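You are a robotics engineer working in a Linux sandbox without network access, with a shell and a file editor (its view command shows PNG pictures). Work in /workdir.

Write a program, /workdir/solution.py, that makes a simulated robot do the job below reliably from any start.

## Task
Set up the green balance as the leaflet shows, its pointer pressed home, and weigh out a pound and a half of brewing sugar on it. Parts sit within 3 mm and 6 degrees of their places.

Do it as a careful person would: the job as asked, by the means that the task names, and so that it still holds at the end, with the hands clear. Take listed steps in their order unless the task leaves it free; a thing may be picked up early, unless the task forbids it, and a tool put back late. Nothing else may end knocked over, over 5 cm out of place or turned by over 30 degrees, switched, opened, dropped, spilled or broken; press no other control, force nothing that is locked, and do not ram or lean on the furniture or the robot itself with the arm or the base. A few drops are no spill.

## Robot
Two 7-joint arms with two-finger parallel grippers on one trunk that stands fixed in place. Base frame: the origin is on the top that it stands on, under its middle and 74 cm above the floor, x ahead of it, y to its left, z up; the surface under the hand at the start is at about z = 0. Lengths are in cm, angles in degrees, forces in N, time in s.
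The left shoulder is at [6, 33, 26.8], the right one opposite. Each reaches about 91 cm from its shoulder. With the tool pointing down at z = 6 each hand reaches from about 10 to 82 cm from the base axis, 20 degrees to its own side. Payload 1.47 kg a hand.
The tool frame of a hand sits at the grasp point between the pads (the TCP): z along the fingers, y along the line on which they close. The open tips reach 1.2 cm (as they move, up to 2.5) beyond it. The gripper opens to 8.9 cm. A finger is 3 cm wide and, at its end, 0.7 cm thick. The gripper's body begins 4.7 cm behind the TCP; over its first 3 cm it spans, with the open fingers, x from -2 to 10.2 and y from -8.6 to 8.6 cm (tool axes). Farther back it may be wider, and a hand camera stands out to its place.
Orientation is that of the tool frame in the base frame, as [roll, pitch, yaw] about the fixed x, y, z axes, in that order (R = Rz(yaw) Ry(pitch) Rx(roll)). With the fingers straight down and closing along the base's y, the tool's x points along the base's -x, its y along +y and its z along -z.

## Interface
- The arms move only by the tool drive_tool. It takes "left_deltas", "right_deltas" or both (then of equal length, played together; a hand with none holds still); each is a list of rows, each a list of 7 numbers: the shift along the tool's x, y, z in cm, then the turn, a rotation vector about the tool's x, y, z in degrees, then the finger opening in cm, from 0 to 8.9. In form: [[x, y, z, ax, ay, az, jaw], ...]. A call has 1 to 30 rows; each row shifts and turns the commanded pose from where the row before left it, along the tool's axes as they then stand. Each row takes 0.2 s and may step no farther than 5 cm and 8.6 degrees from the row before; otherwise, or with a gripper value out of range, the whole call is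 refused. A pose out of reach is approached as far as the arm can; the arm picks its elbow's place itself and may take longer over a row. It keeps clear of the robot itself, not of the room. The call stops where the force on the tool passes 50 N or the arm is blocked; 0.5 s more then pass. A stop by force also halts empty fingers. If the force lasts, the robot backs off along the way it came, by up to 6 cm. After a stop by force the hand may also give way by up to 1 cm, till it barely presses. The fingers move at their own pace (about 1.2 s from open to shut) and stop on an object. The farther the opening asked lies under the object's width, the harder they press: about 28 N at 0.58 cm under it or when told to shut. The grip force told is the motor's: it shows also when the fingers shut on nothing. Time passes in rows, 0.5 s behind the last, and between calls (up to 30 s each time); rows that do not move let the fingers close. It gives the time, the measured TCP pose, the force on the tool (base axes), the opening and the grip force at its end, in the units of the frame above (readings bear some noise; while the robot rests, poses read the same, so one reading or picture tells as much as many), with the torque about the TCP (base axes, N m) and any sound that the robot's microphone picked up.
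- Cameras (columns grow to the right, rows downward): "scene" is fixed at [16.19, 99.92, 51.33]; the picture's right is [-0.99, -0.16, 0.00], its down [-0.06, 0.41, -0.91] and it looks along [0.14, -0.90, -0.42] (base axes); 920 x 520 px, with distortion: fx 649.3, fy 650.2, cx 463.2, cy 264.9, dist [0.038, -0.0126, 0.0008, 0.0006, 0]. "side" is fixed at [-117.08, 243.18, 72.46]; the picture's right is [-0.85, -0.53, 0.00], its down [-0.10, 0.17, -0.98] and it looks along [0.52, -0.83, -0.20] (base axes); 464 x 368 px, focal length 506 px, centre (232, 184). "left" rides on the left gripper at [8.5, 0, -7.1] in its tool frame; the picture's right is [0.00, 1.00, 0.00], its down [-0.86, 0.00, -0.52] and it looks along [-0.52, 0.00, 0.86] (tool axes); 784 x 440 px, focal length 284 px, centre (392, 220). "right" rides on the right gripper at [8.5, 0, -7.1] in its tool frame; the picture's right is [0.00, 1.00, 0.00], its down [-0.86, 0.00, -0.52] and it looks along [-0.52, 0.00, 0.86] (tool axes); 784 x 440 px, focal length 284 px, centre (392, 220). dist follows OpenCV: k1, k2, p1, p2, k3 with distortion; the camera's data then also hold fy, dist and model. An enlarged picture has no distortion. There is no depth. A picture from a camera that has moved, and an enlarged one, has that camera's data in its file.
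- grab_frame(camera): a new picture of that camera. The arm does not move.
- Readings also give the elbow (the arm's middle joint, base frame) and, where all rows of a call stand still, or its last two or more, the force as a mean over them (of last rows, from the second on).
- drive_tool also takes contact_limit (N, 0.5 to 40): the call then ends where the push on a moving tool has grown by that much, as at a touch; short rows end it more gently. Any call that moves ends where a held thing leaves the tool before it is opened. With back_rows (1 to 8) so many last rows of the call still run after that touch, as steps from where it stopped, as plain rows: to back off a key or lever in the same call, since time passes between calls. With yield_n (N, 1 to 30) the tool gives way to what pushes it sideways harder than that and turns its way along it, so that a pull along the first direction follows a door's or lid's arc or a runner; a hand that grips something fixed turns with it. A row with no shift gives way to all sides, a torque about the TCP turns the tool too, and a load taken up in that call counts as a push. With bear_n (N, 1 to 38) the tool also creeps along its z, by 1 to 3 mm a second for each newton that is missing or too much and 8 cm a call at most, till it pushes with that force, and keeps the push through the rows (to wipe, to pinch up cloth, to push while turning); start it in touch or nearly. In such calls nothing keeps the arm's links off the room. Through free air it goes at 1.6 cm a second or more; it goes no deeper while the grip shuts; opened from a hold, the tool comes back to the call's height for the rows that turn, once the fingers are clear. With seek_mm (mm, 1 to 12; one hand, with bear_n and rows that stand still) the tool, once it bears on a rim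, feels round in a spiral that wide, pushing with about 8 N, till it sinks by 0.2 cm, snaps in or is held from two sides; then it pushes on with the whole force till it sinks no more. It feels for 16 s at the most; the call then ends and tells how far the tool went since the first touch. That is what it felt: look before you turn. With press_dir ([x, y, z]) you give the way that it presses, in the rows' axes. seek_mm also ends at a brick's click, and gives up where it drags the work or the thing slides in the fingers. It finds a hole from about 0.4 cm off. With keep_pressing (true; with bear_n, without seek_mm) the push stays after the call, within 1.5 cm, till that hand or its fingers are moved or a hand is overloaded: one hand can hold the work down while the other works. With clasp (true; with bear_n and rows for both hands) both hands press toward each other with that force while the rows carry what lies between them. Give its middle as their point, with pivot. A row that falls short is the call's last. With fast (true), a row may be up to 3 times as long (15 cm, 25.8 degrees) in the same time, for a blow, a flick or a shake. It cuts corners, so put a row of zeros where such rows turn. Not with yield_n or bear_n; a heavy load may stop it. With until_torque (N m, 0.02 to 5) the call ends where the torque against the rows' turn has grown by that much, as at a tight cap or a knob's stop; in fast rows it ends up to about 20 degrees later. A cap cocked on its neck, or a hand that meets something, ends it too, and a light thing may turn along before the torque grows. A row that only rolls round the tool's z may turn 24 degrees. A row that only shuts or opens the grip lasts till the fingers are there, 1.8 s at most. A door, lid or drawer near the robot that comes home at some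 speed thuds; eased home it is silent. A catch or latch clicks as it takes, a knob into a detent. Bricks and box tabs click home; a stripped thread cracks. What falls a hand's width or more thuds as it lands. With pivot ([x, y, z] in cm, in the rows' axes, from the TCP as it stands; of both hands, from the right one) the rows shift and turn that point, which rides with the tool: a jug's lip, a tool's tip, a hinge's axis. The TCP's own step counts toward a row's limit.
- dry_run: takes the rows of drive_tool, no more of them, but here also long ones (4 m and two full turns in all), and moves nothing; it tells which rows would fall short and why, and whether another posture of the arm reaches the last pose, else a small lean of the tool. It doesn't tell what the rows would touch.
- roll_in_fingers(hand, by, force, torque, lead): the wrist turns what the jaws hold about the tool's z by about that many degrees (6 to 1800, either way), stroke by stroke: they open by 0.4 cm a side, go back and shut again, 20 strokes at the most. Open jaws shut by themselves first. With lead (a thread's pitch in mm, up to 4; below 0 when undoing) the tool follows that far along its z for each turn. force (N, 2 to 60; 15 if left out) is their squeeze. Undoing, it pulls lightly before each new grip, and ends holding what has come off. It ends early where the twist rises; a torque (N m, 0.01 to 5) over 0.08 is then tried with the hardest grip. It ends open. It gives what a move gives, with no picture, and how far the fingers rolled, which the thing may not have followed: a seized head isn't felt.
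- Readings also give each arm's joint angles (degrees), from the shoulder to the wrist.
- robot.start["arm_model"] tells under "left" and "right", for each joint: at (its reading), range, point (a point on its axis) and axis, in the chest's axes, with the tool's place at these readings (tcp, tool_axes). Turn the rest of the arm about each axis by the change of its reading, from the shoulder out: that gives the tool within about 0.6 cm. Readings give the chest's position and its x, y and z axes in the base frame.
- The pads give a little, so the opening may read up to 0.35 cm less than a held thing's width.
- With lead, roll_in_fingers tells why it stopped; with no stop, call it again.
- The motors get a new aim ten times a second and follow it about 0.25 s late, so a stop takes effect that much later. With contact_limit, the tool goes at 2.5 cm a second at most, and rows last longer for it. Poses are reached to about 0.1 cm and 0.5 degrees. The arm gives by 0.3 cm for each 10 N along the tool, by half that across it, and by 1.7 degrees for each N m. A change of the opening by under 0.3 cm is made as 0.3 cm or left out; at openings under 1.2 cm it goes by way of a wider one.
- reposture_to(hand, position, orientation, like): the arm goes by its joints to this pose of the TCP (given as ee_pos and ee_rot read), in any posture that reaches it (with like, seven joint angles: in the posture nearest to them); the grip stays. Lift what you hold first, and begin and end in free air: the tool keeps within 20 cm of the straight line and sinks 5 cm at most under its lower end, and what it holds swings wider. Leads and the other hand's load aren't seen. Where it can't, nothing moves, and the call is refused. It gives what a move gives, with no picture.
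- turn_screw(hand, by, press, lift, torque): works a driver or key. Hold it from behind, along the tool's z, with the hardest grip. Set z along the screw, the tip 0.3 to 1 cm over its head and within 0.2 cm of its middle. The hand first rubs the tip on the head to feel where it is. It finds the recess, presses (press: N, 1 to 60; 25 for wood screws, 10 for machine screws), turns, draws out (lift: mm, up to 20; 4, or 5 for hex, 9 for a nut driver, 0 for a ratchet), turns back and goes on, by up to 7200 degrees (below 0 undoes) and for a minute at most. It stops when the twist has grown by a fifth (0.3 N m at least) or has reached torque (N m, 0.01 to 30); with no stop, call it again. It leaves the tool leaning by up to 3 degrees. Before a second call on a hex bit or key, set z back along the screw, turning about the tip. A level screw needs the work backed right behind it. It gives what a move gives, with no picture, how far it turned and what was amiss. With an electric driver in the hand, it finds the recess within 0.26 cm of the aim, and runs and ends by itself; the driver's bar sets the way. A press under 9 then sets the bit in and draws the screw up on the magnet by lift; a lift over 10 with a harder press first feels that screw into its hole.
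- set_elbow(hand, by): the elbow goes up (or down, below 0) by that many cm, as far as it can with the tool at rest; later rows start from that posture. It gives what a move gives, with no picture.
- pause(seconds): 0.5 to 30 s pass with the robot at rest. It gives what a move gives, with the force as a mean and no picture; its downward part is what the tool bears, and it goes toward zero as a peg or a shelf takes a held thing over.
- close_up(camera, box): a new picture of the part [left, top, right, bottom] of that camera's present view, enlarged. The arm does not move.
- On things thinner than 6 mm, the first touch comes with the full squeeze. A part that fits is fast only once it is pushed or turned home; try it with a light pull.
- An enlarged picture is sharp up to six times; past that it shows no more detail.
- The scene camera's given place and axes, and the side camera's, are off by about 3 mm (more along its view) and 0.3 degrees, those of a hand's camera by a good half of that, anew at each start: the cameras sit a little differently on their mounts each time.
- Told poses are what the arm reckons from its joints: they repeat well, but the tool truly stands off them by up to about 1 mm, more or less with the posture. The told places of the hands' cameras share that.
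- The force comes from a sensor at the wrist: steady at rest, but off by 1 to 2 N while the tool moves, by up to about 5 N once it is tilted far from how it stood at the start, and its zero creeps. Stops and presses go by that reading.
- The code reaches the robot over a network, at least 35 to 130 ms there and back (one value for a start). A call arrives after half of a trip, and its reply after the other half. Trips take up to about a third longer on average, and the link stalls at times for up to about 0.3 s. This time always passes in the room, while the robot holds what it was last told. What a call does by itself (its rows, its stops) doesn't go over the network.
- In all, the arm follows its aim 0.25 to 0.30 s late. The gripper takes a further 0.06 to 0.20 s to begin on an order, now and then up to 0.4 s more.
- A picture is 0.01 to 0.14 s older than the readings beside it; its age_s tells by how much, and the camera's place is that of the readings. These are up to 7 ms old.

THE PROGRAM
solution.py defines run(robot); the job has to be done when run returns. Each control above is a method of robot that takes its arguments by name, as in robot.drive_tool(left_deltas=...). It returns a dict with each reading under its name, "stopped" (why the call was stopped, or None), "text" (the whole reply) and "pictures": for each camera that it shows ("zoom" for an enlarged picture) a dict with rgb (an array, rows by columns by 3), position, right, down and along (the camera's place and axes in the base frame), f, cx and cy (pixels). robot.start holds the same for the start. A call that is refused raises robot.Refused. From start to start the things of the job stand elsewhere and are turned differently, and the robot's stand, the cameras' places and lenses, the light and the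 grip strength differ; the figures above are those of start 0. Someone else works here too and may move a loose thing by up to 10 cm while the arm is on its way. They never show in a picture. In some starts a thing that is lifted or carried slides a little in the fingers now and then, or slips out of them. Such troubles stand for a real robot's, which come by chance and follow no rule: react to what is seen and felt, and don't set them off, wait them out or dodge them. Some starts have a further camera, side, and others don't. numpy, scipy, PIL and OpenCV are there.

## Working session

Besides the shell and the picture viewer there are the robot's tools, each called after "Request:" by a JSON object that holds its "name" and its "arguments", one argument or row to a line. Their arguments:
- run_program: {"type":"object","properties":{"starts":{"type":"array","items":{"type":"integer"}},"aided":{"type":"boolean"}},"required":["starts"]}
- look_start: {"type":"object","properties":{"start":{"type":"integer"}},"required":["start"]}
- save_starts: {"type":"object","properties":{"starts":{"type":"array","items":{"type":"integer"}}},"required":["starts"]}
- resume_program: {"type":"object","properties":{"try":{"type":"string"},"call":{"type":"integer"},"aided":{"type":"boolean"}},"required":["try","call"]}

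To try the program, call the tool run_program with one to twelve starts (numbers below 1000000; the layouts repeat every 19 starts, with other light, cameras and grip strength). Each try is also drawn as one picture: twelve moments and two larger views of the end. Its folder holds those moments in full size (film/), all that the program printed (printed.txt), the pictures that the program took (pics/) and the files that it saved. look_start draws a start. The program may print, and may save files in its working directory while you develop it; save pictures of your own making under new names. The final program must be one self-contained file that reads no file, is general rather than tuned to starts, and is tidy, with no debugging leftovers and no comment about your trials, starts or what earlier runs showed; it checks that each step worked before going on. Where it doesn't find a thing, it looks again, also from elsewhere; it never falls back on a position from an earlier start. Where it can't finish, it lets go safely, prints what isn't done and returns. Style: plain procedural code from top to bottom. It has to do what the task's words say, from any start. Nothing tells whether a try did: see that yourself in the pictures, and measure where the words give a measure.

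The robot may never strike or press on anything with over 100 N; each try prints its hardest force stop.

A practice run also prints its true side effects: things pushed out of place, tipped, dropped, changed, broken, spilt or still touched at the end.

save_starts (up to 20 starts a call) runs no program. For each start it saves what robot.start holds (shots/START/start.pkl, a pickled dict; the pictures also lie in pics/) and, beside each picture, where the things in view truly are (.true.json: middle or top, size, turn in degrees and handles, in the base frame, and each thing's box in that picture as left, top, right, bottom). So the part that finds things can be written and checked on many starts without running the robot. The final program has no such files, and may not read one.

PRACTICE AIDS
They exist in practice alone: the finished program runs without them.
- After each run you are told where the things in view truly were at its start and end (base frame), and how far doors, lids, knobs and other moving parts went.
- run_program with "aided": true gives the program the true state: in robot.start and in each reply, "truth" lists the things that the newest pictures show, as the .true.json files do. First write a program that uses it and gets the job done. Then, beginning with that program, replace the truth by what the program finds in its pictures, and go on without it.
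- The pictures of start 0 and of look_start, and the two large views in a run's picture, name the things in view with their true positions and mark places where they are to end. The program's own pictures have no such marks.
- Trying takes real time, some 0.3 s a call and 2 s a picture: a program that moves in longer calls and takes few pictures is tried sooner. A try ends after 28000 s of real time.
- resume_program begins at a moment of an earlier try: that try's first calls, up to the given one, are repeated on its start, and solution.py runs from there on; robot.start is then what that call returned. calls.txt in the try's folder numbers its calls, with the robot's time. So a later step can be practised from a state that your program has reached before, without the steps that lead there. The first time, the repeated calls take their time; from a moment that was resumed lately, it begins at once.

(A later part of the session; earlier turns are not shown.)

```bash
cd /workdir && cat src/e_motion.py src/f_look.py
```

```text
# ---------------------------------------------------------------------------------------------
# Moving the hands
# ---------------------------------------------------------------------------------------------

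TRAVEL_FLOOR = 14.5
ROBOT = joined([solid("", ring(8, 0, 12) + foot, ring(8, 60, 12) + foot, spacing=2)
                for foot in ([0, 0, 0], [6, 33, 0], [6, -33, 0])])


def tool(state, hand):
    """The measured pose of the hand."""
    axes = Rotation.from_euler("xyz", state.reading[hand + "_ee_rot"], degrees=True).as_matrix()
    return frame(state.reading[hand + "_ee_pos"] + state.skew[hand], axes)


def hand_body(state, hand):
    opening = np.clip(round(state.reading[hand + "_width"], 1), 0, OPEN)
    return placed(hand_shape(opening), tool(state, hand))


def wrist(hand, poses):
    """Where the wrist lies from the shoulder, for one pose of the hand or many."""
    return poses[..., :3, 3] - 25 * poses[..., :3, 2] - SHOULDERS[hand]


def twist_of(hand, poses):
    """How far the wrist is turned from the middle of its range."""
    yaw = np.arctan2(-poses[..., 1, 0] - poses[..., 0, 1], poses[..., 1, 1] - poses[..., 0, 0])
    azimuth = bearing(poses[..., :3, 3] - SHOULDERS[hand])
    return wrap(np.degrees(yaw) - azimuth - 175 * SIDES[hand])


def line(start, end, step=3.0, sweep=7.0):
    distance, angle = apart(start, end)
    count = int(np.ceil(max(distance / step, angle / sweep) - 1e-6))
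    vector = turn_of(start[:3, :3].T @ end[:3, :3])
    return [frame(start[:3, 3] + share * (end - start)[:3, 3], start[:3, :3] @ turn(share * vector))
            for share in np.linspace(0, 1, count + 1)[1:]]


def arc(hand, start, end, step=3.0, sweep=7.0):
    """Poses from start to end on a way round the shoulder."""
    ends = []
    for pose in (start, end):
        out = pose[:3, 3] - SHOULDERS[hand]
        yaw = twist_of(hand, pose) + bearing(out) + 175 * SIDES[hand]
        ends.append(np.r_[length(out[:2]), bearing(out), out[2], yaw, swing(Z, -pose[:3, 2])])
    change = ends[1] - ends[0]
    distance = length([change[0], np.radians(change[1]) * max(ends[0][0], ends[1][0]), change[2]])
    count = int(np.ceil(max(distance / step, (abs(change[3]) + length(change[4:])) / sweep) - 1e-6))
    return [frame(SHOULDERS[hand] + turn(azimuth * Z) @ [reach, 0, height],
                  turn(lean) @ turn(yaw * Z) @ DOWN)
            for reach, azimuth, height, yaw, *lean in np.linspace(*ends, count + 1)[1:]]


def gap(body, obstacles):
    """The least distance between the body and the obstacles, as far as it is under 1.5 cm."""
    least = 1.5
    low, high = body.points.min(axis=0) - least, body.points.max(axis=0) + least
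    middle, half = (low + high) / 2, (high - low) / 2
    for other in obstacles:
        beyond = other.planes @ [*middle, 1] - np.abs(other.planes[:, :3]) @ half
        if least > -0.3 and per_solid(np.maximum, beyond, other).min() < 0:
            near = other.points[(np.abs(other.points - middle) < half).all(axis=1)]
            least = min(least, distances(body.points, other).min(),
                        distances(near, body).min(initial=least))
    return least


def surroundings(state, hand, *but):
    idle = placed(hand_shape(OPEN), lookout(state, OTHER[hand]))
    return bodies(state, *but) + [state.room, ROBOT, idle]


def rows_through(poses, opening):
    steps = [inverse(before) @ after for before, after in zip(poses, poses[1:])]
    return [np.r_[step[:3, 3], turn_of(step[:3, :3]), opening].tolist() for step in steps]


def play(state, hand, poses, **options):
    rows = rows_through(poses, state.opening[hand])
    state.reading = state.robot.drive_tool(**{hand + "_deltas": rows}, **options)


def keep_elbow_up(state, hand):
    sideways = unit(np.cross(Z, wrist(hand, tool(state, hand))))
    if abs(sideways @ (state.reading[hand + "_elbow"] - SHOULDERS[hand])) > 9:
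        state.reading = state.robot.set_elbow(hand=hand, by=30)


def drive(state, hand, path, **guard):
    """Moves the hand through the poses; gives why it didn't get to the last one, or None."""
    size = 26 if guard else 12
    for first in range(0, len(path), size):
        now, ahead = tool(state, hand), path[first:first + size]
        play(state, hand, [now, *line(now, ahead[0], 4.9, 8.5), *ahead[1:], ahead[-1], ahead[-1]],
             **guard)
        distance, angle = apart(ahead[-1], tool(state, hand))
        if state.reading["stopped"] or distance > 0.8 or angle > 3:
            return state.reading["stopped"] or "the hand fell short"
        if not guard:
            keep_elbow_up(state, hand)
    return None


def move(state, hand, pose, step=0.5, touch=6):
    """Moves the hand straight to the pose, but no farther than to a touch."""
    return drive(state, hand, line(tool(state, hand), pose, step, 4), contact_limit=touch)


def rise(state, hand, height):
    return move(state, hand, shifted(tool(state, hand), height * Z), touch=15)


def set_jaws(state, hand, opening):
    state.opening[hand] = float(np.clip(opening, 0, OPEN))
    play(state, hand, [frame()] * 4)


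def travel(state, hand, end, load=None):
    """Takes the hand, or the hand with its load, up, over everything and gently down to the end."""
    moving, step, sweep = (load, 3.0, 7) if load else (hand_shape(OPEN), 4.5, 8)
    start, obstacles = tool(state, hand), surroundings(state, hand)
    lowest = max(pose[2, 3] + max(0, TRAVEL_FLOOR - carried(pose, moving.points)[:, 2].min())
                 for pose in (start, end))
    for height in np.arange(lowest, max(lowest, 40) + 1, 2.5):
        first, last = (shifted(pose, (height - pose[2, 3]) * Z) for pose in (start, end))
        if all(gap(placed(moving, pose), obstacles) > 1 for pose in arc(hand, first, last, 3, 15)):
            break
    return (drive(state, hand, line(start, first, 2) + arc(hand, first, last, step, sweep))
            or (move(state, hand, end) if height > end[2, 3] + 0.3 else None))


def eye_pose(hand, eye, roll=0.0):
    """The hand's pose that has its camera at the eye, looking down and a little ahead."""
    yaw = SIDES[hand] * max(0, SIDES[hand] * bearing(eye - SHOULDERS[hand]) + 25)
    axes = turn(roll * X) @ turn(yaw * Z) @ turn(20 * Y) @ DOWN
    return frame(eye - axes @ CAMERA[:3, 3], axes)


def lookout(state, hand):
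    """Where the idle hand waits, with the balance in its camera's view."""
    return eye_pose(hand, carried(state.balance, [2, 34 * SIDES[hand], 37]), -20 * SIDES[hand])


def stand_aside(state, hand):
    if apart(tool(state, hand), lookout(state, hand))[0] > 1:
        state.opening[hand] = OPEN
        travel(state, hand, lookout(state, hand))


# ---------------------------------------------------------------------------------------------
# Looking around
# ---------------------------------------------------------------------------------------------

def picture(state, hand, target=None, span=None):
    """A view from the hand's camera: all of it, or enlarged to `span` cm high around the target."""
    if target is None:
        taken = state.robot.grab_frame(camera=hand)["pictures"][hand]
    else:
        local = carried(inverse(tool(state, hand) @ CAMERA), target)
        depth = max(local[2], 1)
        half = PICTURE / 2 * np.clip(span * FOCAL / depth / PICTURE[1], 1 / 6, 1)
        centre = np.clip(PICTURE / 2 + FOCAL * local[:2] / depth, half, PICTURE - half)
        part = np.r_[centre - half, centre + half].astype(int).tolist()
        taken = state.robot.close_up(camera=hand, box=part)["pictures"]["zoom"]
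    view = view_of(taken, state.white[hand], state.mount[hand])
    view.pose = shifted(view.pose, state.skew[hand])
    view.hands = [hand_body(state, side) for side in SIDES]
    return view


def view_from(state, hand, spot, target=None, span=None):
    """Takes the camera to a spot in the balance's frame and gives its view from there."""
    stand_aside(state, OTHER[hand])
    state.opening[hand] = OPEN
    travel(state, hand, eye_pose(hand, carried(state.balance, spot)))
    return picture(state, hand, target, span)


def register(state, view, blockers):
    """Corrects the view's pose by what it shows of the balance."""
    fit(balance_shape(beam_tilt(state)), state.balance, [view], blockers, (0,) * 6, 0.2,
        camera_spread=(0.04, 0.04, 0.04, 0.05, 0.05, 0.05))


def find_balance(state):
    """Finds the balance by its green base, from one height after another."""
    for ahead, height in ((36, 48), (30, 56), (44, 54)):
        for hand, side in SIDES.items():
            drive(state, hand, arc(hand, tool(state, hand),
                                   eye_pose(hand, np.array([ahead, 24 * side, height])), 4.5, 8))
        views = [picture(state, hand) for hand in SIDES]
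        grid = np.mgrid[5:75:0.5, -55:55:0.5, 2.7:3][:, :, :, 0].transpose(1, 2, 0)
        green = np.mean([sampled(view, view.maps["green"], grid) for view in views], axis=0)
        options = []
        for yaw in range(-40, 41, 4):
            local = np.abs(np.mgrid[-18:18.1:0.5, -18:18.1:0.5].transpose(1, 2, 0) @ turn(yaw * Z)[:2, :2])
            template = 2.0 * (local < [5, 13.5]).all(axis=2) - (local < [7, 15.5]).all(axis=2)
            match = cv2.filter2D(green, -1, template, borderType=cv2.BORDER_CONSTANT)
            options.append((match.max(), yaw, *grid.reshape(-1, 3)[match.argmax(), :2]))
        _, yaw, x, y = max(options)
        state.balance, support = max(
            (fit(balance_shape(0), frame([x, y, 0], turn(yaw * Z)) @ frame(along * Y), views, [],
                 (2, 2, 0, 0, 0, 5), 0.8) for along in (-2, 0, 2)), key=lambda result: result[1])
        if support > FOUND:
            board = carried(state.balance, corners(range(-10, 21), range(-38, 39), [BOARD_TOP]))
            for hand, view in zip(SIDES, views):
                greys = sampled(view, view.rgb, board[in_frame(view, board)]) + 1
                state.white[hand] = state.white[hand] * np.median(greys / greys[:, 1:2], axis=0)
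            state.room = placed(LEAFLET, state.balance)
            return True
    return False


def calibrate(state, hand):
    """Learns how the hand's camera sits and how the hand stands off, by viewing the balance with
    the wrist turned either way; gives views of the hand's half of the bench."""
    side = SIDES[hand]
    stand_aside(state, OTHER[hand])
    close = []
    for yaw, spot in ((180, (4, 3 * side, 28)), (180, (4, -6 * side, 40)), (10, (-4, 0, 28))):
        axes = turn(yaw * side * Z) @ turn(10 * Y) @ DOWN
        travel(state, hand, frame(carried(state.balance, spot) - axes @ CAMERA[:3, 3], axes))
        close.append(picture(state, hand, carried(state.balance, 5 * Z), 19))
    wide = overview(state, hand)
    pose, _ = fit(balance_shape(0), state.balance, close + wide, [], (1, 1, 0, 0, 0, 0.3), 0.6,
                  camera_spread=(0.2, 0.2, 0.3, 0.2, 0.2, 0.2))
    state.mount[hand] = inverse(wide[0].told) @ wide[0].pose
    state.skew[hand] = state.balance[:3, 3] - pose[:3, 3]
    state.balance = frame(state.balance[:3, 3], pose[:3, :3])
    for view in wide:
        view.pose = shifted(view.pose, state.skew[hand])
    return wide


def overview(state, hand, again=False):
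    spots = ((-3, 2), (15, 20), (2, 32)) if again else ((12, 5), (-2, 18), (11, 35))
    return [view_from(state, hand, (x, y * SIDES[hand], 46)) for x, y in spots]


def find_walls(state, views):
    """Adds a wall to the room on each side where the wood of the bench ends at a pale surface."""
    solids = [LEAFLET]
    for out, across, start in ((X, Y, 24), (Y, X, 42), (-Y, X, 42)):
        reaches = np.arange(start, start + 45, 0.5)
        along = np.r_[-50:-30, 30:45] if out is X else np.arange(-15, 15)
        points = carried(state.balance, reaches[:, None, None] * out + along[:, None] * across)
        seen = np.array([visible(view, points.reshape(-1, 3), [state.room]) for view in views])
        pale = np.array([sampled(view, view.maps["cream"], points) for view in views])
        seen = seen.reshape(pale.shape)
        shares = (pale * seen).sum(axis=(0, 2)) / (seen.sum(axis=(0, 2)) + 1)
        wall = np.convolve(shares > 0.35, np.ones(8), "valid") == 8
        if wall.any():
            near = reaches[wall.argmax()] - 1.5
            solids.append(placed(box("", [near, near + 20], [-90, 90], [-5, 90], 30),
                                 frame(axes=turn(bearing(out) * Z))))
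    state.room = placed(joined(solids), state.balance)


def note(thing, pose):
    thing.pose = pose
    if pose is not None:
        thing.last_seen = carried(pose, thing.kind.middle)


def find_missing(state, views):
    """Looks for every thing whose place isn't known, the large ones first."""
    for thing in sorted(state.things, key=lambda thing: -thing.kind.size.prod()):
        if thing.pose is None:
            note(thing, search(state, thing, views))


def nearer_hand(state, point):
    return "left" if carried(inverse(state.balance), point)[1] > -1 else "right"


def views_around(state, point, span, spin=0):
    """Three views of the point from above and around it, enlarged to the span."""
    hand = nearer_hand(state, point)
    side = SIDES[hand]
    x, y, _ = carried(inverse(state.balance), point)
    middle = np.array([np.clip(x - 2, 0, 9), side * np.clip(side * y, 0, 33), 40])
    return [view_from(state, hand, middle + turn((spin + angle) * Z) @ X * [11, 13 * side, 0],
                      point, span) for angle in (120, 240, 0)]


def look_closely(state, thing, spin=0):
    """Measures the thing's pose from enlarged views of where it was last seen."""
    views = views_around(state, thing.last_seen, thing.kind.size.max() + 8, spin)
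    hints = [] if thing.pose is None else [thing.pose]
    note(thing, search(state, thing, views, hints))


def locate(state, thing):
    """Finds the thing: where it was, then around there, then all over the bench."""
    for attempt in range(5):
        if attempt in (1, 3) and thing.last_seen is not None:
            find_missing(state, views_around(state, thing.last_seen, 40, 20 * attempt))
        elif attempt:
            find_missing(state, [view for hand in SIDES
                                 for view in overview(state, hand, attempt < 3)])
        if thing.pose is not None:
            look_closely(state, thing, 30 * attempt)
        if thing.pose is not None:
            return True
    return False


def has_moved(state, thing, view):
    """Whether the view shows that the thing is no longer where it was."""
    others = bodies(state, thing)
    if visible(view, carried(thing.pose, thing.kind.shape.points), others).mean() < 0.7:
        return False
    pose, support = fit(thing.kind.shape, thing.pose, [view], others, (0.5, 0.5, 0, 0, 0, 5))
    return support < 0.2 or length(carried(pose, thing.kind.middle) - thing.last_seen) > 0.8


def check_neighbours(state, thing):
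    """Finds again those of the other loose things that have been moved."""
    view = picture(state, nearer_hand(state, thing.last_seen))
    for other in state.things:
        if other is not thing and other.pose is not None and not other.seated:
            if has_moved(state, other, view):
                locate(state, other)
```

```bash
cd /workdir && cat src/g_plan.py src/h_steps.py
```

```text
# ---------------------------------------------------------------------------------------------
# Choosing grasps
# ---------------------------------------------------------------------------------------------

RELEASE = 0.9
EASY, HARD = 7.0, 14.0


def strain(hand, poses):
    """How awkward each pose is for the arm."""
    lean = np.degrees(np.arccos(np.clip(-poses[..., 2, 2], -1, 1)))
    out = wrist(hand, poses)
    return ((lean / 45) ** 2 + HARD * (lean > 75) + 0.5 * ramp(poses[..., 2, 0], 0, -0.5)
            + 4 * ramp(length(out[..., :2], axis=-1), 22, 12)
            + 4 * ramp(length(out, axis=-1), 56, 68)
            + 3 * ramp(np.abs(twist_of(hand, poses)), 145, 178))


def tightness(distance, least, roomy):
    return 3 * ramp(distance, roomy, least) ** 2 + HARD * (distance < least)


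def grasps(sort, pose):
    """The ways to take the part as it lies, with the finger tips above its underside: a cost, the
    grip's width and the hand's pose."""
    floor = carried(pose, sort.shape.points)[:, 2].min()
    for choice in sort.grips:
        point, closing = carried(pose, choice.point), pose[:3, :3] @ choice.closing
        aheads = turn(np.outer(range(0, 360, 10), closing)) @ pose[:3, 0 if choice.closing is Z else 2]
        for ahead, side in itertools.product(aheads[aheads[:, 2] < -0.3], (1, -1)):
            across = np.cross(side * closing, ahead)
            axes = np.column_stack([across, side * closing, ahead])
            sag = 1.35 * abs(across[2]) + (choice.width / 2 + 1) * abs(closing[2])
            for rank, (depth, offset) in enumerate(choice.bites):
                tips = point + depth * ahead + np.copysign(offset, across[2] + 1e-6) * across
                if tips[2] - sag > floor:
                    yield (choice.cost + 0.6 * rank / len(choice.bites), choice.width,
                           frame(tips - tip(choice.width) * ahead, axes))


def crowding(state, pose, openings, obstacles, roomy):
    """The cost of having the hand at the pose, from how near it comes to anything."""
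    cost = 0.0
    for opening in openings:
        if cost < HARD:
            hand = placed(hand_shape(opening), pose)
            floor = tightness((hand.points[:, 2] - ground(state, hand.points)).min(), 0.04, 0.16)
            cost = max(cost, floor + (floor < HARD and tightness(gap(hand, obstacles), 0.06, roomy)))
    return cost


def way_out(moving, pose, obstacles, least):
    """The cheapest first step for the moving shape from the pose to free air, with its cost."""
    steps = [4 * Z, -5 * pose[:3, 2]] + [0.7 * Z + 5 * spoke for spoke in spokes(45, 360)]
    best = (np.inf, None)
    for step, cost in zip(steps, [0, 0.2] + [1] * 8):
        if cost < best[0]:
            distance = min(gap(placed(moving, shifted(pose, shift)), obstacles)
                           for shift in (step / 2, step, step + 2 * Z, step + 4 * Z, step + 7 * Z))
            best = min(best, (cost + tightness(distance, least, least + 0.5), step), key=lambda way: way[0])
    return best


def loaded_hand(part, plan):
    return joined([hand_shape(plan.width), placed(part.kind.shape, plan.hold)])


def in_reach(state, hand, pick, place):
    """Whether the arm can go from where it is through the pick to the place."""
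    stand_aside(state, OTHER[hand])
    poses = [tool(state, hand)]
    for pose in (pick, place):
        above = shifted(pose, max(8, 20 - pose[2, 3]) * Z)
        poses += [*arc(hand, poses[-1], above, 15, 45), pose, above]
    try:
        reply = state.robot.dry_run(**{hand + "_deltas": rows_through(poses, OPEN)})
    except state.robot.Refused:
        return False
    return "fall short" not in reply["text"]


def pick_cost(state, plan, body, obstacles):
    """The cost of having the jaws round the part, and how far to open them for it."""
    best = (np.inf, OPEN)
    if gap(placed(hand_shape(plan.width), plan.pick), [body]) < -0.15:
        return best
    for opening, cost in ((min(OPEN, plan.width + 2.2), 0), (plan.width + 1, 0.5)):
        if cost < best[0]:
            cost += crowding(state, plan.pick, (plan.width, opening), obstacles, 0.7)
            if cost < min(HARD, best[0]) and gap(placed(hand_shape(opening), plan.pick), [body]) > 0.12:
                best = (cost, opening)
    return best


def place_cost(state, plan, place, obstacles):
    """The cost of letting go at the place and rising from it."""
    cost = crowding(state, place, (plan.width, plan.width + RELEASE), obstacles, 0.3)
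    for height in (2, 5) if cost < HARD else ():
        cost = max(cost, crowding(state, shifted(place, height * Z), (plan.width + RELEASE,),
                                  obstacles, 0.3))
    return cost


def plan_move(state, part, pose, goals, limit, ignored=()):
    """The cheapest way to take the part from the pose to one of the goals (each a cost and a
    pose), or None if all cost more than the limit. There is a cost for each hand, grasp and goal;
    the dear checks are made one by one on whichever is still the cheapest."""
    body, middle = placed(part.kind.shape, pose), carried(pose, part.kind.middle)
    on_balance = body.points[:, 2].min() > 7 and pose[2, 2] > 0.95
    obstacles = {hand: surroundings(state, hand, part, *ignored) for hand in SIDES}
    grip_costs, widths, picks = map(np.array, zip(*grasps(part.kind, pose)))
    goal_costs, ends = map(np.array, zip(*goals))
    places = ends @ (inverse(pose) @ picks)[:, None]
    marks = (places * np.sqrt(np.arange(2, 18)).reshape(4, 4)).sum(axis=(2, 3)) + widths[:, None]
    costs = np.array([
        (grip_costs + strain(hand, picks))[:, None] + goal_costs + strain(hand, places)
        + np.abs(twist_of(hand, places) - twist_of(hand, picks)[:, None]) / 500
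        + 1.5 * (hand != nearer_hand(state, middle))
        + max(0, -side * carried(inverse(state.balance), middle)[1]) / 10
        for hand, side in SIDES.items()])
    openings, ways, judged, misses = {}, {}, np.zeros(costs.shape, bool), 0
    while costs.min() < limit and misses < 20:
        side, grasp, goal = np.unravel_index(costs.argmin(), costs.shape)
        hand, place = list(SIDES)[side], places[grasp, goal]
        plan = SimpleNamespace(hand=hand, width=widths[grasp], pick=picks[grasp], goal=ends[goal],
                               hold=inverse(picks[grasp]) @ pose, cost=costs[side, grasp, goal],
                               opening=openings.get((hand, grasp)))
        if plan.opening is None:
            cost, openings[hand, grasp] = pick_cost(state, plan, body, obstacles[hand])
            costs[side, grasp] += cost
        elif not judged[side, grasp, goal]:
            same = np.abs(marks - marks[grasp, goal]) < 1e-7
            costs[side, same] += place_cost(state, plan, place, obstacles[hand])
            judged[side, same] = True
        elif (hand, grasp) not in ways:
            cost_in, way_in = way_out(hand_shape(plan.opening), plan.pick, obstacles[hand] + [body], 0.05)
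            cost_up, way_up = ((0, 4 * Z) if on_balance
                               else way_out(loaded_hand(part, plan), plan.pick, obstacles[hand], -0.2))
            costs[side, grasp] += cost_in + cost_up
            ways[hand, grasp] = way_in, way_up
        elif in_reach(state, hand, plan.pick, place):
            plan.way_in, plan.way_up = ways[hand, grasp]
            return plan
        else:
            misses += 1
            costs[side, (np.abs(picks - plan.pick)[:, None, :3, :3].max(axis=(2, 3)) < 0.15)
                  & (np.abs(places - place)[..., :3, :3].max(axis=(2, 3)) < 0.3)] = np.inf
    return None


def seat_goals(state, part):
    """The part's poses in its seat. The pointer may be let go part way down its pin."""
    seat = seat_pose(state, part, beam_tilt(state))
    lifts = (0.2, 0.6, 0.85) if part.name == "pointer" else (0,)
    return [(3 * lift ** 2, seat @ frame(lift * Z, turn(angle * Z)))
            for angle in part.kind.turns for lift in lifts]


def free_spots(state, part):
    """Roomy places on the board or the table to set the part down, best first."""
    points = carried(state.balance, corners(range(-8, 30, 2), range(-52, 45, 2), [0]))
    radius = part.kind.size.max() / 2
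    edges = np.array([ground(state, points + (radius + 0.5) * spoke) for spoke in spokes(90, 360)])
    points = (points + edges[0, :, None] * Z)[(edges == edges[0]).all(axis=0)]
    others = joined(bodies(state, part) + [state.room, ROBOT])
    room = np.min([distances(points + z * Z, others) for z in (0.2, 1.5, 8)], axis=0) - radius
    reach = np.min([length((points - shoulder)[:, :2], axis=1) for shoulder in SHOULDERS.values()], axis=0)
    scores = np.minimum(room, 7) - length(points - part.last_seen, axis=1) / 12 + np.minimum(reach, 36) / 4
    spots = []
    for index in np.argsort(-scores):
        if room[index] > 1 and all(length(points[index] - spot) > 8 for spot in spots):
            spots.append(points[index])
    return spots[:3]


def resting_goals(sort, spot, up, yaws=ROUND):
    """Poses of the part at rest on the spot with its direction `up` upward."""
    middle = spot + abs(sort.size @ up) / 2 * Z
    return [(0, frame(middle, turn(yaw * Z) @ turn(swing(up, Z))) @ frame(-sort.middle)) for yaw in yaws]


def can_lift(state, part, limit, ignored=()):
    return plan_move(state, part, part.pose, [(0, shifted(part.pose, 20 * Z))], limit, ignored)


def plan_relay(state, part):
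    """A move to a pose on the bench from which the part is easier to take to its seat."""
    sort, spots = part.kind, free_spots(state, part) if can_lift(state, part, HARD) else []
    for spot in spots if among(Z, sort.rests) else ():
        plan = plan_move(state, part, part.pose, resting_goals(sort, spot, Z), EASY)
        if plan:
            return plan
    sides = [side * up for up in sort.rests if up is not Z for side in (1, -1)]
    for spot, heading in itertools.product(spots if sides else (), (180, 135, 225, 90, 270)):
        up = max(sides, key=lambda side: part.pose[2, :3] @ side)
        goals = resting_goals(sort, spot, up, [heading - bearing(turn(swing(up, Z)) @ Z)])
        plan = plan_move(state, part, part.pose, goals, HARD)
        if plan and plan_move(state, part, plan.goal, seat_goals(state, part), EASY):
            return plan
    return None


def plan_clearing(state, part):
    """Another part of the job that is in this one's way, and a move that sets it aside."""
    others = [other for other in state.things if other.seat and other.pose is not None
              and not other.seated and other is not part]
    for other in sorted(others, key=lambda other: length(other.last_seen - part.last_seen))[:3]:
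        if can_lift(state, part, EASY, [other]):
            for spot in free_spots(state, other):
                plan = plan_move(state, other, other.pose, resting_goals(other.kind, spot, Z), HARD)
                if plan:
                    return other, plan
    return part, None


# ---------------------------------------------------------------------------------------------
# Handling a part
# ---------------------------------------------------------------------------------------------

def holding(state, plan):
    return (abs(state.reading[plan.hand + "_width"] - plan.width - 0.15) < 0.42
            and state.reading[plan.hand + "_gripper_force"] > 5)


def let_go(state, plan):
    set_jaws(state, plan.hand, max(plan.width, state.reading[plan.hand + "_width"]) + RELEASE)
    rise(state, plan.hand, 6)


def pick_up(state, part, plan):
    """Takes the part as planned and lifts it clear; gives whether it is in the hand."""
    hand = plan.hand
    stand_aside(state, OTHER[hand])
    state.opening[hand] = plan.opening
    if travel(state, hand, shifted(plan.pick, plan.way_in + 2 * Z)):
        return False
    view = picture(state, hand, part.last_seen, part.kind.size.max() + 6)
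    pose, support = fit(part.kind.shape, part.pose, [view], bodies(state, part),
                        (0.15, 0.15, 0, 0, 0, 3))
    if support < 0.2 or length(carried(pose, part.kind.middle) - part.last_seen) > 0.6:
        return False
    pick = pose @ inverse(plan.hold)
    entry = shifted(pick, plan.way_in)
    if not (move(state, hand, entry) or move(state, hand, pick, 0.4, 5)):
        set_jaws(state, hand, plan.width - 0.55)
        for shift in (0.5 * Z, plan.way_up):
            if not holding(state, plan) or move(state, hand, shifted(pick, shift), 0.4, 15):
                break
        else:
            part.pose = None
            return True
        set_jaws(state, hand, plan.opening)
    move(state, hand, entry, touch=15)
    return False


def measure_hold(state, part, plan):
    """Sees with both cameras how the part sits in the fingers, and keeps that in the plan."""
    shape, hand_pose = part.kind.shape, tool(state, plan.hand)
    expected = hand_pose @ plan.hold
    target = carried(expected, part.kind.middle) - 2 * Z
    views = [picture(state, hand, target, part.kind.size.max() + 8) for hand in SIDES]
    for view in views:
        register(state, view, bodies(state)[1:] + [placed(shape, expected)])
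    spread = np.array([0.3, 0.05, 0.3, 1, 6, 1])
    pose, support = best_fit(shape, expected, views, bodies(state), spread, hand_pose[:3, :3])
    if support > 0.2:
        plan.hold = inverse(hand_pose) @ pose


def nearest_goal(part, plan, hand_pose):
    """The plan's goal, for a round part turned about its axis as the part is now."""
    if part.kind.turns is not ROUND:
        return plan.goal
    return plan.goal @ frame(axes=turn(bearing((inverse(plan.goal) @ hand_pose @ plan.hold)[:, 0]) * Z))


def lower(state, plan, place, depth):
    """Lowers the hand to the place, slowly where the part enters its seat `depth` above it, and
    gives way where it rubs; gives how far above the place it got."""
    hand = plan.hand
    for height, step in ((depth + 0.7, 0.4), (depth + 0.3, 0.2)):
        if move(state, hand, shifted(place, height * Z), step, 4):
            return height
    for _ in range(4):
        path = [tool(state, hand)]
        for height, step in ((max(depth - 0.6, 0), 0.1), (0.3, 0.3), (-0.05, 0.1)):
            if path[-1][2, 3] > place[2, 3] + height:
                top = shifted(place, (path[-1][2, 3] - place[2, 3]) * Z)
                path += line(top, shifted(place, height * Z), step)
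        stopped = drive(state, hand, path[1:], contact_limit=4)
        short = tool(state, hand)[2, 3] - place[2, 3]
        if not stopped or not holding(state, plan) or short < 0.3 or short > depth - 0.4:
            break
        place = shifted(place, 0.06 * unit(np.array(state.reading[hand + "_force"]) * [1, 1, 0]))
    return short


def put_down(state, part, plan, depth=0.6, slack=0.5):
    """Carries the held part to the plan's goal, which it enters `depth` higher, and leaves it
    there if it gets within `slack` of it; gives whether it did."""
    hand = plan.hand
    travel(state, hand, shifted(plan.goal @ inverse(plan.hold), (depth + 2) * Z),
           loaded_hand(part, plan))
    for offset in [0 * X, 0 * X] + [0.15 * spoke for spoke in spokes(90, 360)]:
        part.last_seen = carried(tool(state, hand) @ plan.hold, part.kind.middle) * [1, 1, 0] + 3 * Z
        if not holding(state, plan):
            break
        measure_hold(state, part, plan)
        place = shifted(nearest_goal(part, plan, tool(state, hand)), offset) @ inverse(plan.hold)
        if not move(state, hand, shifted(place, (depth + 1.5) * Z)):
            if lower(state, plan, place, depth) < slack and holding(state, plan):
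                note(part, tool(state, hand) @ plan.hold)
                let_go(state, plan)
                return True
        rise(state, hand, max(0.5, place[2, 3] + depth + 2 - tool(state, hand)[2, 3]))
    return False


def put_back(state, part, plan, pose):
    """Frees the hand after a failed move: a part that it still holds goes back to the pose."""
    plan.goal = pose
    if not (holding(state, plan) and put_down(state, part, plan, slack=np.inf)):
        let_go(state, plan)


def shift_part(state, part, plan, *entry):
    """Carries out a planned move; gives whether the part got to the goal."""
    origin = part.pose
    if not pick_up(state, part, plan):
        return False
    if put_down(state, part, plan, *entry):
        return True
    put_back(state, part, plan, origin)
    return False


def seat_error(state, part):
    """Measures the seated part; gives how far it is off, as a share of what is allowed."""
    seat = seat_pose(state, part, beam_tilt(state))
    middle = carried(seat, part.kind.middle)
    views = views_around(state, middle, 22)
    for view in views:
        register(state, view, bodies(state)[1:])
    pose, support = best_fit(part.kind.shape, seat, views, bodies(state, part), (0.3, 0.3, 0.2, 3, 3, 6))
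    shift = carried(pose, part.kind.middle) - middle
    angle = length(swing(pose[:3, 2], Z)) if part.kind.turns is ROUND else apart(pose, seat)[1]
    note(part, pose)
    return np.inf if support < 0.25 else max(length(shift[:2]), abs(shift[2]) / 2, angle / 20) / part.play


def press_pointer(state, part):
    """Presses on the shoulder of the pointer's hub, harder each time, until it snaps home."""
    hand = nearer_hand(state, part.last_seen)
    shoulder = carried(seat_pose(state, part, 0), 2 * Z)
    over = min((frame(shoulder + (tip(0.8) + 0.6) * Z, state.balance[:3, :3] @ turn(yaw * Z) @ DOWN)
                for yaw in (0, 180)), key=lambda pose: strain(hand, pose))
    state.opening[hand] = 2.5
    if travel(state, hand, shifted(over, 6 * Z)) or move(state, hand, over, 0.4, 4):
        rise(state, hand, 6)
        return False
    set_jaws(state, hand, 0.8)
    for force in (12, 20, 28, 38, 38):
        play(state, hand, [frame()] * 11, bear_n=force)
        if "snap" in str(state.reading.get("heard")):
            break
    snapped = "snap" in str(state.reading.get("heard"))
    rise(state, hand, 0.6)
    set_jaws(state, hand, 2.5)
    rise(state, hand, 6)
    return snapped


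# ---------------------------------------------------------------------------------------------
# The job
# ---------------------------------------------------------------------------------------------

def take_handiest(state, part):
    """Of like parts, lets this one stand for the one that is most upright."""
    alike = [other for other in state.things
             if other.kind is part.kind and not other.seated and other.pose is not None]
    other = max(alike, key=lambda other: round(other.pose[2, 2], 1), default=part)
    part.pose, other.pose = other.pose, part.pose
    part.last_seen, other.last_seen = other.last_seen, part.last_seen


def seat_part(state, part):
    """Gets the part into its seat from wherever it is; gives whether it is seen to sit there."""
    for attempt in range(14):
        take_handiest(state, part)
        if not locate(state, part):
            return False
        check_neighbours(state, part)
        plan = plan_move(state, part, part.pose, seat_goals(state, part), HARD)
        if not plan or plan.cost > EASY:
            moved, detour = part, plan_relay(state, part)
            if not plan and not detour:
                moved, detour = plan_clearing(state, part)
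            if detour and (not plan or detour.cost < plan.cost - 3):
                shift_part(state, moved, detour)
                continue
        if plan:
            before, after = (seat_pose(state, part, beam_tilt(state, *more))[2, 3] for more in ((), (part,)))
            plan.goal = shifted(plan.goal, (after - before) * Z)
            depth = part.mouth - part.seat[2] + before - plan.goal[2, 3]
            part.seated = shift_part(state, part, plan, depth, part.slack)
            if part.seated and seat_error(state, part) < 1 + 0.1 * attempt:
                return True
            part.seated = False
    return False


def do_job(state):
    """Works through the leaflet; gives what isn't done, or None."""
    if not find_balance(state):
        return "the balance was not found, so nothing is set up"
    views = calibrate(state, "right") + calibrate(state, "left")
    find_walls(state, views)
    find_missing(state, views)
    if any(thing.pose is None for thing in state.things):
        find_missing(state, views + overview(state, "left", True) + overview(state, "right", True))
    for part in state.things:
        if part.seat and not seat_part(state, part):
            return f"the {part.name} is not in its place, and the steps after it are left"
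        if part.name == "pointer" and not any(press_pointer(state, part) for _ in range(3)):
            return "the pointer did not snap home, and the steps after it are left"
    return None


def run(robot):
    state = SimpleNamespace(robot=robot, reading=robot.start, things=kit(), balance=None, room=None,
                            random=np.random.default_rng(0),
                            opening={hand: OPEN for hand in SIDES},
                            white={hand: np.array([1.06, 1.0, 0.94]) for hand in SIDES},
                            mount={hand: frame() for hand in SIDES},
                            skew={hand: np.zeros(3) for hand in SIDES})
    undone = do_job(state)
    if state.room:
        for hand in SIDES:
            stand_aside(state, hand)
    print(f"Not done: {undone}." if undone else "The balance is set up and the sugar weighed out.")
```

```bash
cd /workdir && cat dev/dbg.py dev/x_elbow.py dev/replay.py dev/rec.py dev/ed.py dev/build.py dev/u.py dev/t_plan.py; ls runs; nproc
```

```text
# ---- development logging (not part of the final program)
import pickle as _pk, time as _time, traceback as _tb, os as _os
np.set_printoptions(precision=2, suppress=True, linewidth=200)
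_G = SimpleNamespace(calls=[], f=None, state=None, truth=[], fits=[], arm={h: [] for h in SIDES}, t0=_time.time())
def _log(*a): print(f'[{len(_G.calls)}]', *a, file=_G.f, flush=True)
def _ps(k, P):
    if P is None: return 'None'
    return '%s tilt %.0f yaw %.0f' % (carried(P, k.middle), length(swing(P[:3, 2], Z)), bearing(P[:3, 2] if abs(P[2, 2]) < .7 else P[:3, 0]))
def _hs(P): return '%s lean %.0f@%.0f cam %.0f' % (P[:3, 3], length(swing(Z, -P[:3, 2])), bearing(-P[:3, 2]), bearing(P[:3, 0]))
_KEY = {'pan': 'brass pan', 'weight dish': 'dish'}
def _tr(th, P):
    key = 'brewing' if 'brewing' in th.name else 'granul' if 'granul' in th.name else _KEY.get(th.name, th.name)
    c = [t for t in _G.truth if key in t['name']]
    if not c: return ''
    if P is None: return 'TRUE ' + str([(t['centre'], t['tilt']) for t in c])
    m = carried(P, th.kind.middle) + (0 if key != 'pointer' else 0); t = min(c, key=lambda t: length(t['centre'] - m))
    return 'err %s true tilt %s yaw %s' % (m - t['centre'], t['tilt'], t['yaw'])
class _Rec:
    def __init__(s, robot): s.r = robot; s.Refused = robot.Refused; s.start = robot.start
    def __getattr__(s, n):
        def call(**k):
            try: r = getattr(s.r, n)(**k)
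            except s.r.Refused as e:
                _G.calls.append((n, k, None)); _log('REFUSED', n, str(e)[:200]); raise
            q = dict(r); q['pictures'] = {c: {**p, 'rgb': cv2.imencode('.png', p['rgb'], [cv2.IMWRITE_PNG_COMPRESSION, 1])[1]} for c, p in (r.get('pictures') or {}).items()} if not _os.environ.get('REPLAY') else {}
            _G.calls.append((n, k, q))
            if r.get('truth') and n != 'dry_run': _G.truth = r['truth']
            if 'left_elbow' in r:
                for h in SIDES: _G.arm[h].append(r[h + '_elbow'] + r[h + '_joint angles'])
            if n == 'dry_run' and 'fall short' in r['text']: _log('   dry:', r['text'][:130].replace('\n', ' '))
            if n == 'drive_tool' and (r['stopped'] or r.get('heard') or 'bear_n' in k):
                h = 'left' if 'left_deltas' in k else 'right'
                _log('   STOP' if r['stopped'] else '   ', h, r[h + '_ee_pos'], 'F', r[h + '_force'], 'w', r[h + '_width'], (r['stopped'] or '').replace('stopped in ', '').replace('the force on the tool ', '').replace(' hand): ', ' ')[:48], r.get('heard') or '', k.get('bear_n', ''))
            return r
        return call
def _wrap(name, after):
    f = globals().get(name)
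    if f is None: return
    def g(*a, **k):
        t = _time.process_time(); n = len(_G.fits); pre = after(None, None, *a) if getattr(after, 'pre', 0) else None
        r = f(*a, **k); _G.recent = _G.fits[n:]; _G.pre = pre
        after(r, _time.process_time() - t, *a); return r
    globals()[name] = g
def _sup(): return ' '.join('%.2f' % s for _, s, _ in _G.recent)
_wrap('fit', lambda r, t, *a: _G.fits.append((r[0], r[1], (a if _os.environ.get('REPLAY') and _G.keep(len(_G.calls)) else None))))
_wrap('find_balance', lambda r, t, s: _log('balance', r, s.balance[:3, 3], _sup(), s.white))
_wrap('calibrate', lambda r, t, s, h: _log('cal', h, s.mount[h][:3, 3], turn_of(s.mount[h][:3, :3]), 'skew', s.skew[h], 'yaw %.2f' % bearing(s.balance[:3, 0]), _sup()))
_wrap('find_walls', lambda r, t, s, v: _log('walls', [(p @ s.balance).round(1) for p in s.room.planes[s.room.counts[0]:] if (p @ s.balance)[3] > 0]))
_wrap('search', lambda r, t, s, th, *a: (_log(' search', th.name[:12], _ps(th.kind, r), 'sup', np.sort([d[3] for d in DBG])[::-1][:3], _tr(th, r) if len(a[0]) < 4 else '', '%.0fs' % t), DBG.clear()))
_wrap('has_moved', lambda r, t, s, th, v: r and _log(' MOVED?', th.name, _sup()))
_wrap('plan_move', lambda r, t, s, th, *a: _log(' plan', th.name[:12], '%.0fs' % t, r and '%s cost %.1f w %.1f open %.1f pick %s place %s goal %s in %s up %s' % (r.hand, r.cost, r.width, r.opening, _hs(r.pick), _hs(r.goal @ inverse(r.hold)), r.goal[:3, 3], r.way_in.round(0), r.way_up.round(0))))
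_wrap('pick_up', lambda r, t, s, th, p: _log(' pick', r, _sup(), _G.recent and carried(_G.recent[0][0], th.kind.middle) - th.last_seen, 'w', s.reading[p.hand + '_width'], s.reading[p.hand + '_gripper_force']))
def _mh(r, t, s, th, p):
    if t is None: return p.hold
    D = p.hold @ inverse(_G.pre); T = tool(s, p.hand)
    _log(' hold', _sup(), 'shift', carried(p.hold, th.kind.middle) - carried(_G.pre, th.kind.middle), turn_of(D[:3, :3]).round(1), _tr(th, T @ p.hold))
_mh.pre = 1; _wrap('measure_hold', _mh)
_wrap('lower', lambda r, t, s, p, place, d: _log(' lower short %.2f of %.2f' % (r, d), 'F', s.reading[p.hand + '_force'], 'off', (tool(s, p.hand) - place)[:2, 3]))
_wrap('put_down', lambda r, t, *a: r or _log(' put_down FAILED'))
_wrap('seat_error', lambda r, t, s, th: _log(' seat_error %.2f' % r, _sup(), carried(th.pose, th.kind.middle) - carried(seat_pose(s, th, beam_tilt(s)), th.kind.middle), _ps(th.kind, th.pose), _tr(th, th.pose)))
_wrap('seat_part', lambda r, t, s, th: _log('==', th.name, r, 't=%.0f' % s.reading['time']))
_wrap('press_pointer', lambda r, t, *a: _log('== press', r))
_wrap('drive', lambda r, t, s, h, *a: r == 'the hand fell short' and _log('   FELL SHORT', h, _hs(tool(s, h)), s.reading['text'][-150:].replace('\n', ' ')))
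_job = do_job
def do_job(state):
    _G.state = state; return _job(state)
_run = run
def run(robot):
    _G.f = _G.f or open('log.txt', 'w')
    try: _run(_Rec(robot))
    except Exception:
        _log(_tb.format_exc()); print('CRASH')
    finally:
        for h in SIDES: _log('arm', h, np.min(_G.arm[h], 0).round().astype(int), np.max(_G.arm[h], 0).round().astype(int))
        _log('real %.0f cpu %.0f elbows %d' % (_time.time() - _G.t0, _time.process_time(), sum(c[0] == 'set_elbow' for c in _G.calls)))
        if not _os.environ.get('REPLAY'):
            _pk.dump(({k: v for k, v in robot.start.items() if k != 'pictures'}, _G.calls), open('rec.pkl', 'wb'))
def run(robot):
    np.set_printoptions(precision=2, suppress=True, linewidth=200)
    state = SimpleNamespace(robot=robot, reading=robot.start, opening={hand: OPEN for hand in SIDES}, skew={hand: np.zeros(3) for hand in SIDES})
    state.aim = {hand: tool(state, hand) for hand in SIDES}
    f=open('log.txt','w')
    def show(t,h='left',full=False):
        r=state.reading; print(t,r['time'],r[h+'_ee_pos'],r[h+'_ee_rot'],'elb',r[h+'_elbow'],r[h+'_joint angles'],r['stopped'],[l for l in r['text'].split('\n') if not l.startswith(('left_','right_','chest','time','right j'))] if full else '',file=f,flush=True)
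    def P(p,yaw,lean=0*X): return frame(p,turn(lean)@turn(yaw*Z)@DOWN)
    def go(p,h='left'): drive(state,h,arc(h,state.aim[h],p,4.5,8))
    def call(n,**k):
        try: state.reading=getattr(robot,n)(**k); show(n+str({a:b for a,b in k.items() if a in('by','like')}),k.get('hand','left'),True)
        except robot.Refused as e: print('REFUSED',n,e,file=f)
    go(P([30,-35,30],0),'right')
    go(P([35,15,28],0));show('home')
    call('drive_tool',left_deltas=[[0,0,0,0,0,-23,8.9]]*12); state.aim['left']=tool(state,'left')
    call('drive_tool',left_deltas=[[0,0,0,0,0,23,8.9]]*12); state.aim['left']=tool(state,'left')
    go(P([45,10,28],270,40*X));show('lean')
    call('set_elbow',hand='left',by=30)
    go(P([33,7,28],270,-50*X));show('lean2')
    call('set_elbow',hand='left',by=30)
    go(P([35,15,28],0));show('home')
    call('set_elbow',hand='left',by=30)
    call('set_elbow',hand='left',by=30)
    call('set_elbow',hand='left',by=2)
    def rp(p,like=None,h='left'):
        call('reposture_to',hand=h,position=p[:3,3].tolist(),orientation=Rotation.from_matrix(p[:3,:3]).as_euler('xyz',degrees=True).tolist(),**({'like':like} if like else {})); state.aim[h]=p
    rp(P([35,15,28],0),[32,0,0,120,0,80,-148])
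    rp(P([45,10,28],270,40*X),[30,0,0,120,0,80,120])
    rp(P([33,7,28],270,-50*X),[44,0,0,120,0,80,134])
    rp(P([35,15,28],0),[32,0,0,120,0,80,-148])
    rp(P([35,45,28],40),[-22,0,0,120,0,80,-162])
    rp(P([40,0,22],180,60*Y),[44,0,0,120,0,80,44])
    rp(P([40,0,22],0,-60*Y),[44,0,0,120,0,80,-136])
    rp(P([40,15,22],90,60*X),[30,0,0,120,0,80,-60])
    rp(P([35,15,28],0),[32,0,0,120,0,80,-148])
    call('drive_tool',left_deltas=[[0,0,0,0,0,0,8.9]]*3)
import os,sys,io;os.environ['REPLAY']='1'
from u import *
class Done(Exception): pass
class Fake:
    class Refused(Exception): pass
    def __init__(s,run,until):
        s.start,s.calls=pickle.load(open(glob.glob(f'/workdir/runs/{run}/rec.pkl')[0],'rb'));s.i=0;s.until=until
    def __getattr__(s,n):
        def call(**k):
            if s.i>=min(len(s.calls),s.until): raise Done('end of recording')
            m,kk,r=s.calls[s.i];s.i+=1
            if m!=n: raise Done(f'diverged {m} {n}')
            if r is None: raise s.Refused('x')
            return {**r,'pictures':{c:{**p,'rgb':cv2.imdecode(p['rgb'],1)} for c,p in r['pictures'].items()}}
        return call
def replay(run,first=0,until=10**9,own=True):
    """own: use the run's own solution.py; returns its module namespace"""
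    src=open(f'/workdir/runs/{run}/solution.py').read() if own else open('/workdir/dev/sol.py').read()+'\n'+open('/workdir/dev/dbg.py').read()
    M={};open('/tmp/rp.py','w').write(src);exec(compile(src,'/tmp/rp.py','exec'),M);M['_G'].f=io.StringIO();M['_G'].keep=lambda n:n>=first
    M['run'](Fake(run,until));return M
import pickle,sys,numpy as np,cv2,glob
np.set_printoptions(precision=2,suppress=True,linewidth=200)
def rec(run): return pickle.load(open(f'/workdir/runs/{run}/rec.pkl','rb'))
def sub(f,a,b,n=1):
    p=f if f.startswith('/') else f'/workdir/src/{f}.py';s=open(p).read();assert s.count(a)>=1 and (n is None or s.count(a)==n),(f,a,s.count(a));open(p,'w').write(s.replace(a,b))
def fn(f,name,new):
    import re
    p=f'/workdir/src/{f}.py';s=open(p).read();m=re.search(r'^def '+name+r'\(.*?(?=^\n\n|\Z)',s,re.S|re.M);assert m,name
    open(p,'w').write(s[:m.start()]+(new.strip('\n')+'\n'+s[m.end():] if new else s[m.end()+2:]))
import glob,sys
src=''.join(open(f).read() for f in sorted(glob.glob('/workdir/src/[a-y]_*.py'))).rstrip()+'\n'
open('/workdir/dev/sol.py','w').write(src)
if len(sys.argv)>1:
    open('/workdir/solution.py','w').write(src+''.join('\n\n'+open(f'/workdir/dev/{n}.py').read() for n in sys.argv[1:] if n!='final'))
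import sys,os,json,time;sys.path.insert(0,'/workdir/dev')
os.system('python /workdir/dev/build.py')
from v import *
import sol
from sol import *
np.set_printoptions(precision=2,suppress=True,linewidth=170)
STS=(19,21,22,24,26,29,31,33,34,35,36,37)
def toolof(r,h): return frame(r[h+'_ee_pos'],Rotation.from_euler('xyz',r[h+'_ee_rot'],degrees=True).as_matrix())
def mkview(e,white,mount=np.eye(4)):
    v=view_of(e['pic'],white,mount);v.hands=[placed(hand_shape(round(e['read'][h+'_width'],1)),toolof(e['read'],h)) for h in SIDES if h+'_width' in e['read']];return v
def trueB(d): return np.array([t for e in d.values() for t in e['truth'] if t['name']=='balance beam'][0]['centre'])*[1,1,0]
def whiteof(e,B):
    v=view_of(e['pic'],np.ones(3),np.eye(4));g=B+corners(np.arange(-10,20),np.arange(-38,38),[.9]);c=sampled(v,v.rgb,g[in_frame(v,g)])+1;return np.median(c/c[:,1:2],0)
def draw(v,shapes,im=None,col=(255,0,255),blockers=[],up=1):
    if im is None: im=cv2.resize(gam(np.clip(v.rgb,0,255),.8),None,fx=up,fy=up,interpolation=cv2.INTER_CUBIC)
    for sh in shapes:
        rays=sh.points-v.pose[:3,3];f=np.einsum('nfk,nk->nf',sh.faces,rays)<0
        k=(f[:,0]!=f[:,1])|(f.all(1)&(sh.faces.prod(1).sum(1)<.5));k[k]=~hidden(v.pose[:3,3],sh.points[k],joined([sh]+blockers));k&=in_frame(v,sh.points)
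        for a,b in zip(pixels(v,sh.points[k]-sh.tangents[k]*.2),pixels(v,sh.points[k]+sh.tangents[k]*.2)):
            cv2.line(im,tuple((((a+.5)*up-.5)*16).astype(int)),tuple((((b+.5)*up-.5)*16).astype(int)),col,1,cv2.LINE_AA,4)
    return im
NAMES=[('granulated',pack_kind('blue',9.6))]+[('brewing',pack_kind('orange',11.8))]*3+[('brass pan',pan_kind()),('dish',dish_kind()),('one-pound',weight_kind(2.9,2.5)),('half-pound weight',weight_kind(2.3,2)),('quarter',weight_kind(1.8,1.7)),('pointer',pointer_kind()),('plate',plate_kind())]
def truepose(t,k):
    R=turn(Z*(t['yaw']+(90 if k.size[0]!=k.size[1] and abs(k.size[0]-k.size[1])>1 else 0)))
    return frame(t['centre']-R@k.middle,R)
def crop(v,P,r,n=260):
    c=pixels(v,np.array(P,float));px=((P-v.pose[:3,3])@v.pose[:3,2])/v.focal;k=n/2/(r/px)
    M=np.array([[k,0,n/2-k*c[0]],[0,k,n/2-k*c[1]]]);w=SimpleNamespace(**vars(v));w.rgb=cv2.warpAffine(v.rgb,M,(n,n),flags=cv2.INTER_CUBIC);w.focal=v.focal*k;w.centre=v.centre*k+M[:,2];return w
def shot(v,body,bl,r,n=260,scale=.2):
    w=crop(v,body.points.mean(0),r,n);im=draw(w,[body],blockers=bl+v.hands);l=probes(v,body,bl,scale)
    for i,j in zip(*np.nonzero(l.strengths>.5)):
        p=pixels(w,l.points[i]+l.normals[i]*l.offsets[j]);cv2.circle(im,tuple((p*16).astype(int)),16,(0,255,0) if l.strengths[i,j]>2 else (0,160,255),-1,cv2.LINE_AA,4)
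    return im
from u import *
import pickle
def truth(st):
    T={}
    for f in glob.glob(f'/workdir/shots/{st}/pics/*.true.json'):
        for t in json.load(open(f))['things']: T[t['name'],tuple(np.round(t['centre']))]=t
    return list(T.values())
KEY={'pan':'brass pan','weight dish':'dish'}
def mkstate(st):
    T=truth(st);B=np.array([t for t in T if t['name']=='balance beam'][0]['centre'])*[1,1,0]
    S=SimpleNamespace(things=kit(),balance=frame(B),robot=SimpleNamespace(dry_run=lambda **k:{'text':''},Refused=KeyError))
    S.room=placed(joined([LEAFLET,box('',[41,60],[-90,90],[-5,90],30),box('',[-90,90],[-80,-62],[-5,90],30)]),S.balance);sol.tool=lambda s,h:lookout(s,h)
    for th in S.things:
        key='brewing' if 'brewing' in th.name else 'granul' if 'granul' in th.name else KEY.get(th.name,th.name)
        c=[t for t in T if key in t['name']]
        if c:
            t=c[0];T.remove(t);k=th.kind
            if t['tilt']>60:
                R=turn(Z*t['yaw'])@turn(Y*90);P=frame(t['centre']-R@k.middle,R)
            else: P=truepose(t,k)
            Q=at_rest(S,k,P);note(th,P if Q is None else Q)
    return S
hs=lambda P:'lean %.0f@%.0f cam %.0f'%(length(swing(Z,-P[:3,2])),bearing(-P[:3,2]),bearing(P[:3,0]))
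if __name__=='__main__':
  for st in map(int,sys.argv[1:]):
    S=mkstate(st);print('==',st)
    for th in S.things:
        if not th.seat: continue
        take_handiest(S,th)
        if th.pose is not None:
            t=time.time();p=plan_move(S,th,th.pose,seat_goals(S,th),HARD)
            d=lambda p:p and '%s %.1f w%.1f o%.1f pick %s place %s z%.2f in %s up %s'%(p.hand[0],p.cost,p.width,p.opening,hs(p.pick),hs(p.goal@inverse(p.hold)),p.goal[2,3],p.way_in.round(0),p.way_up.round(0))
            if not p or p.cost>1.5 or time.time()-t>5: print(th.name[:10],'%.0fs'%(time.time()-t),d(p))
            if not p or p.cost>EASY:
                t=time.time();q=plan_relay(S,th);print('   relay %.0fs'%(time.time()-t),d(q),q and q.goal[:3,3])
                if not q and not p: o,q=plan_clearing(S,th);print('   clear',o.name,d(q))
        th.seated=True
        for o in S.things:
            if o.seated: note(o,seat_pose(S,o,beam_tilt(S)))
002_start11
003_start11
004_start11
005_start30
005_start49
005_start68
006_start11
006_start30
006_start49
007_start19
007_start21
007_start22
007_start24
007_start26
007_start29
007_start31
007_start33
007_start34
007_start35
007_start36
007_start37
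008_start30
009_start23
009_start25
009_start30
010_start30
011_start38
011_start43
011_start44
011_start49
011_start51
2
```

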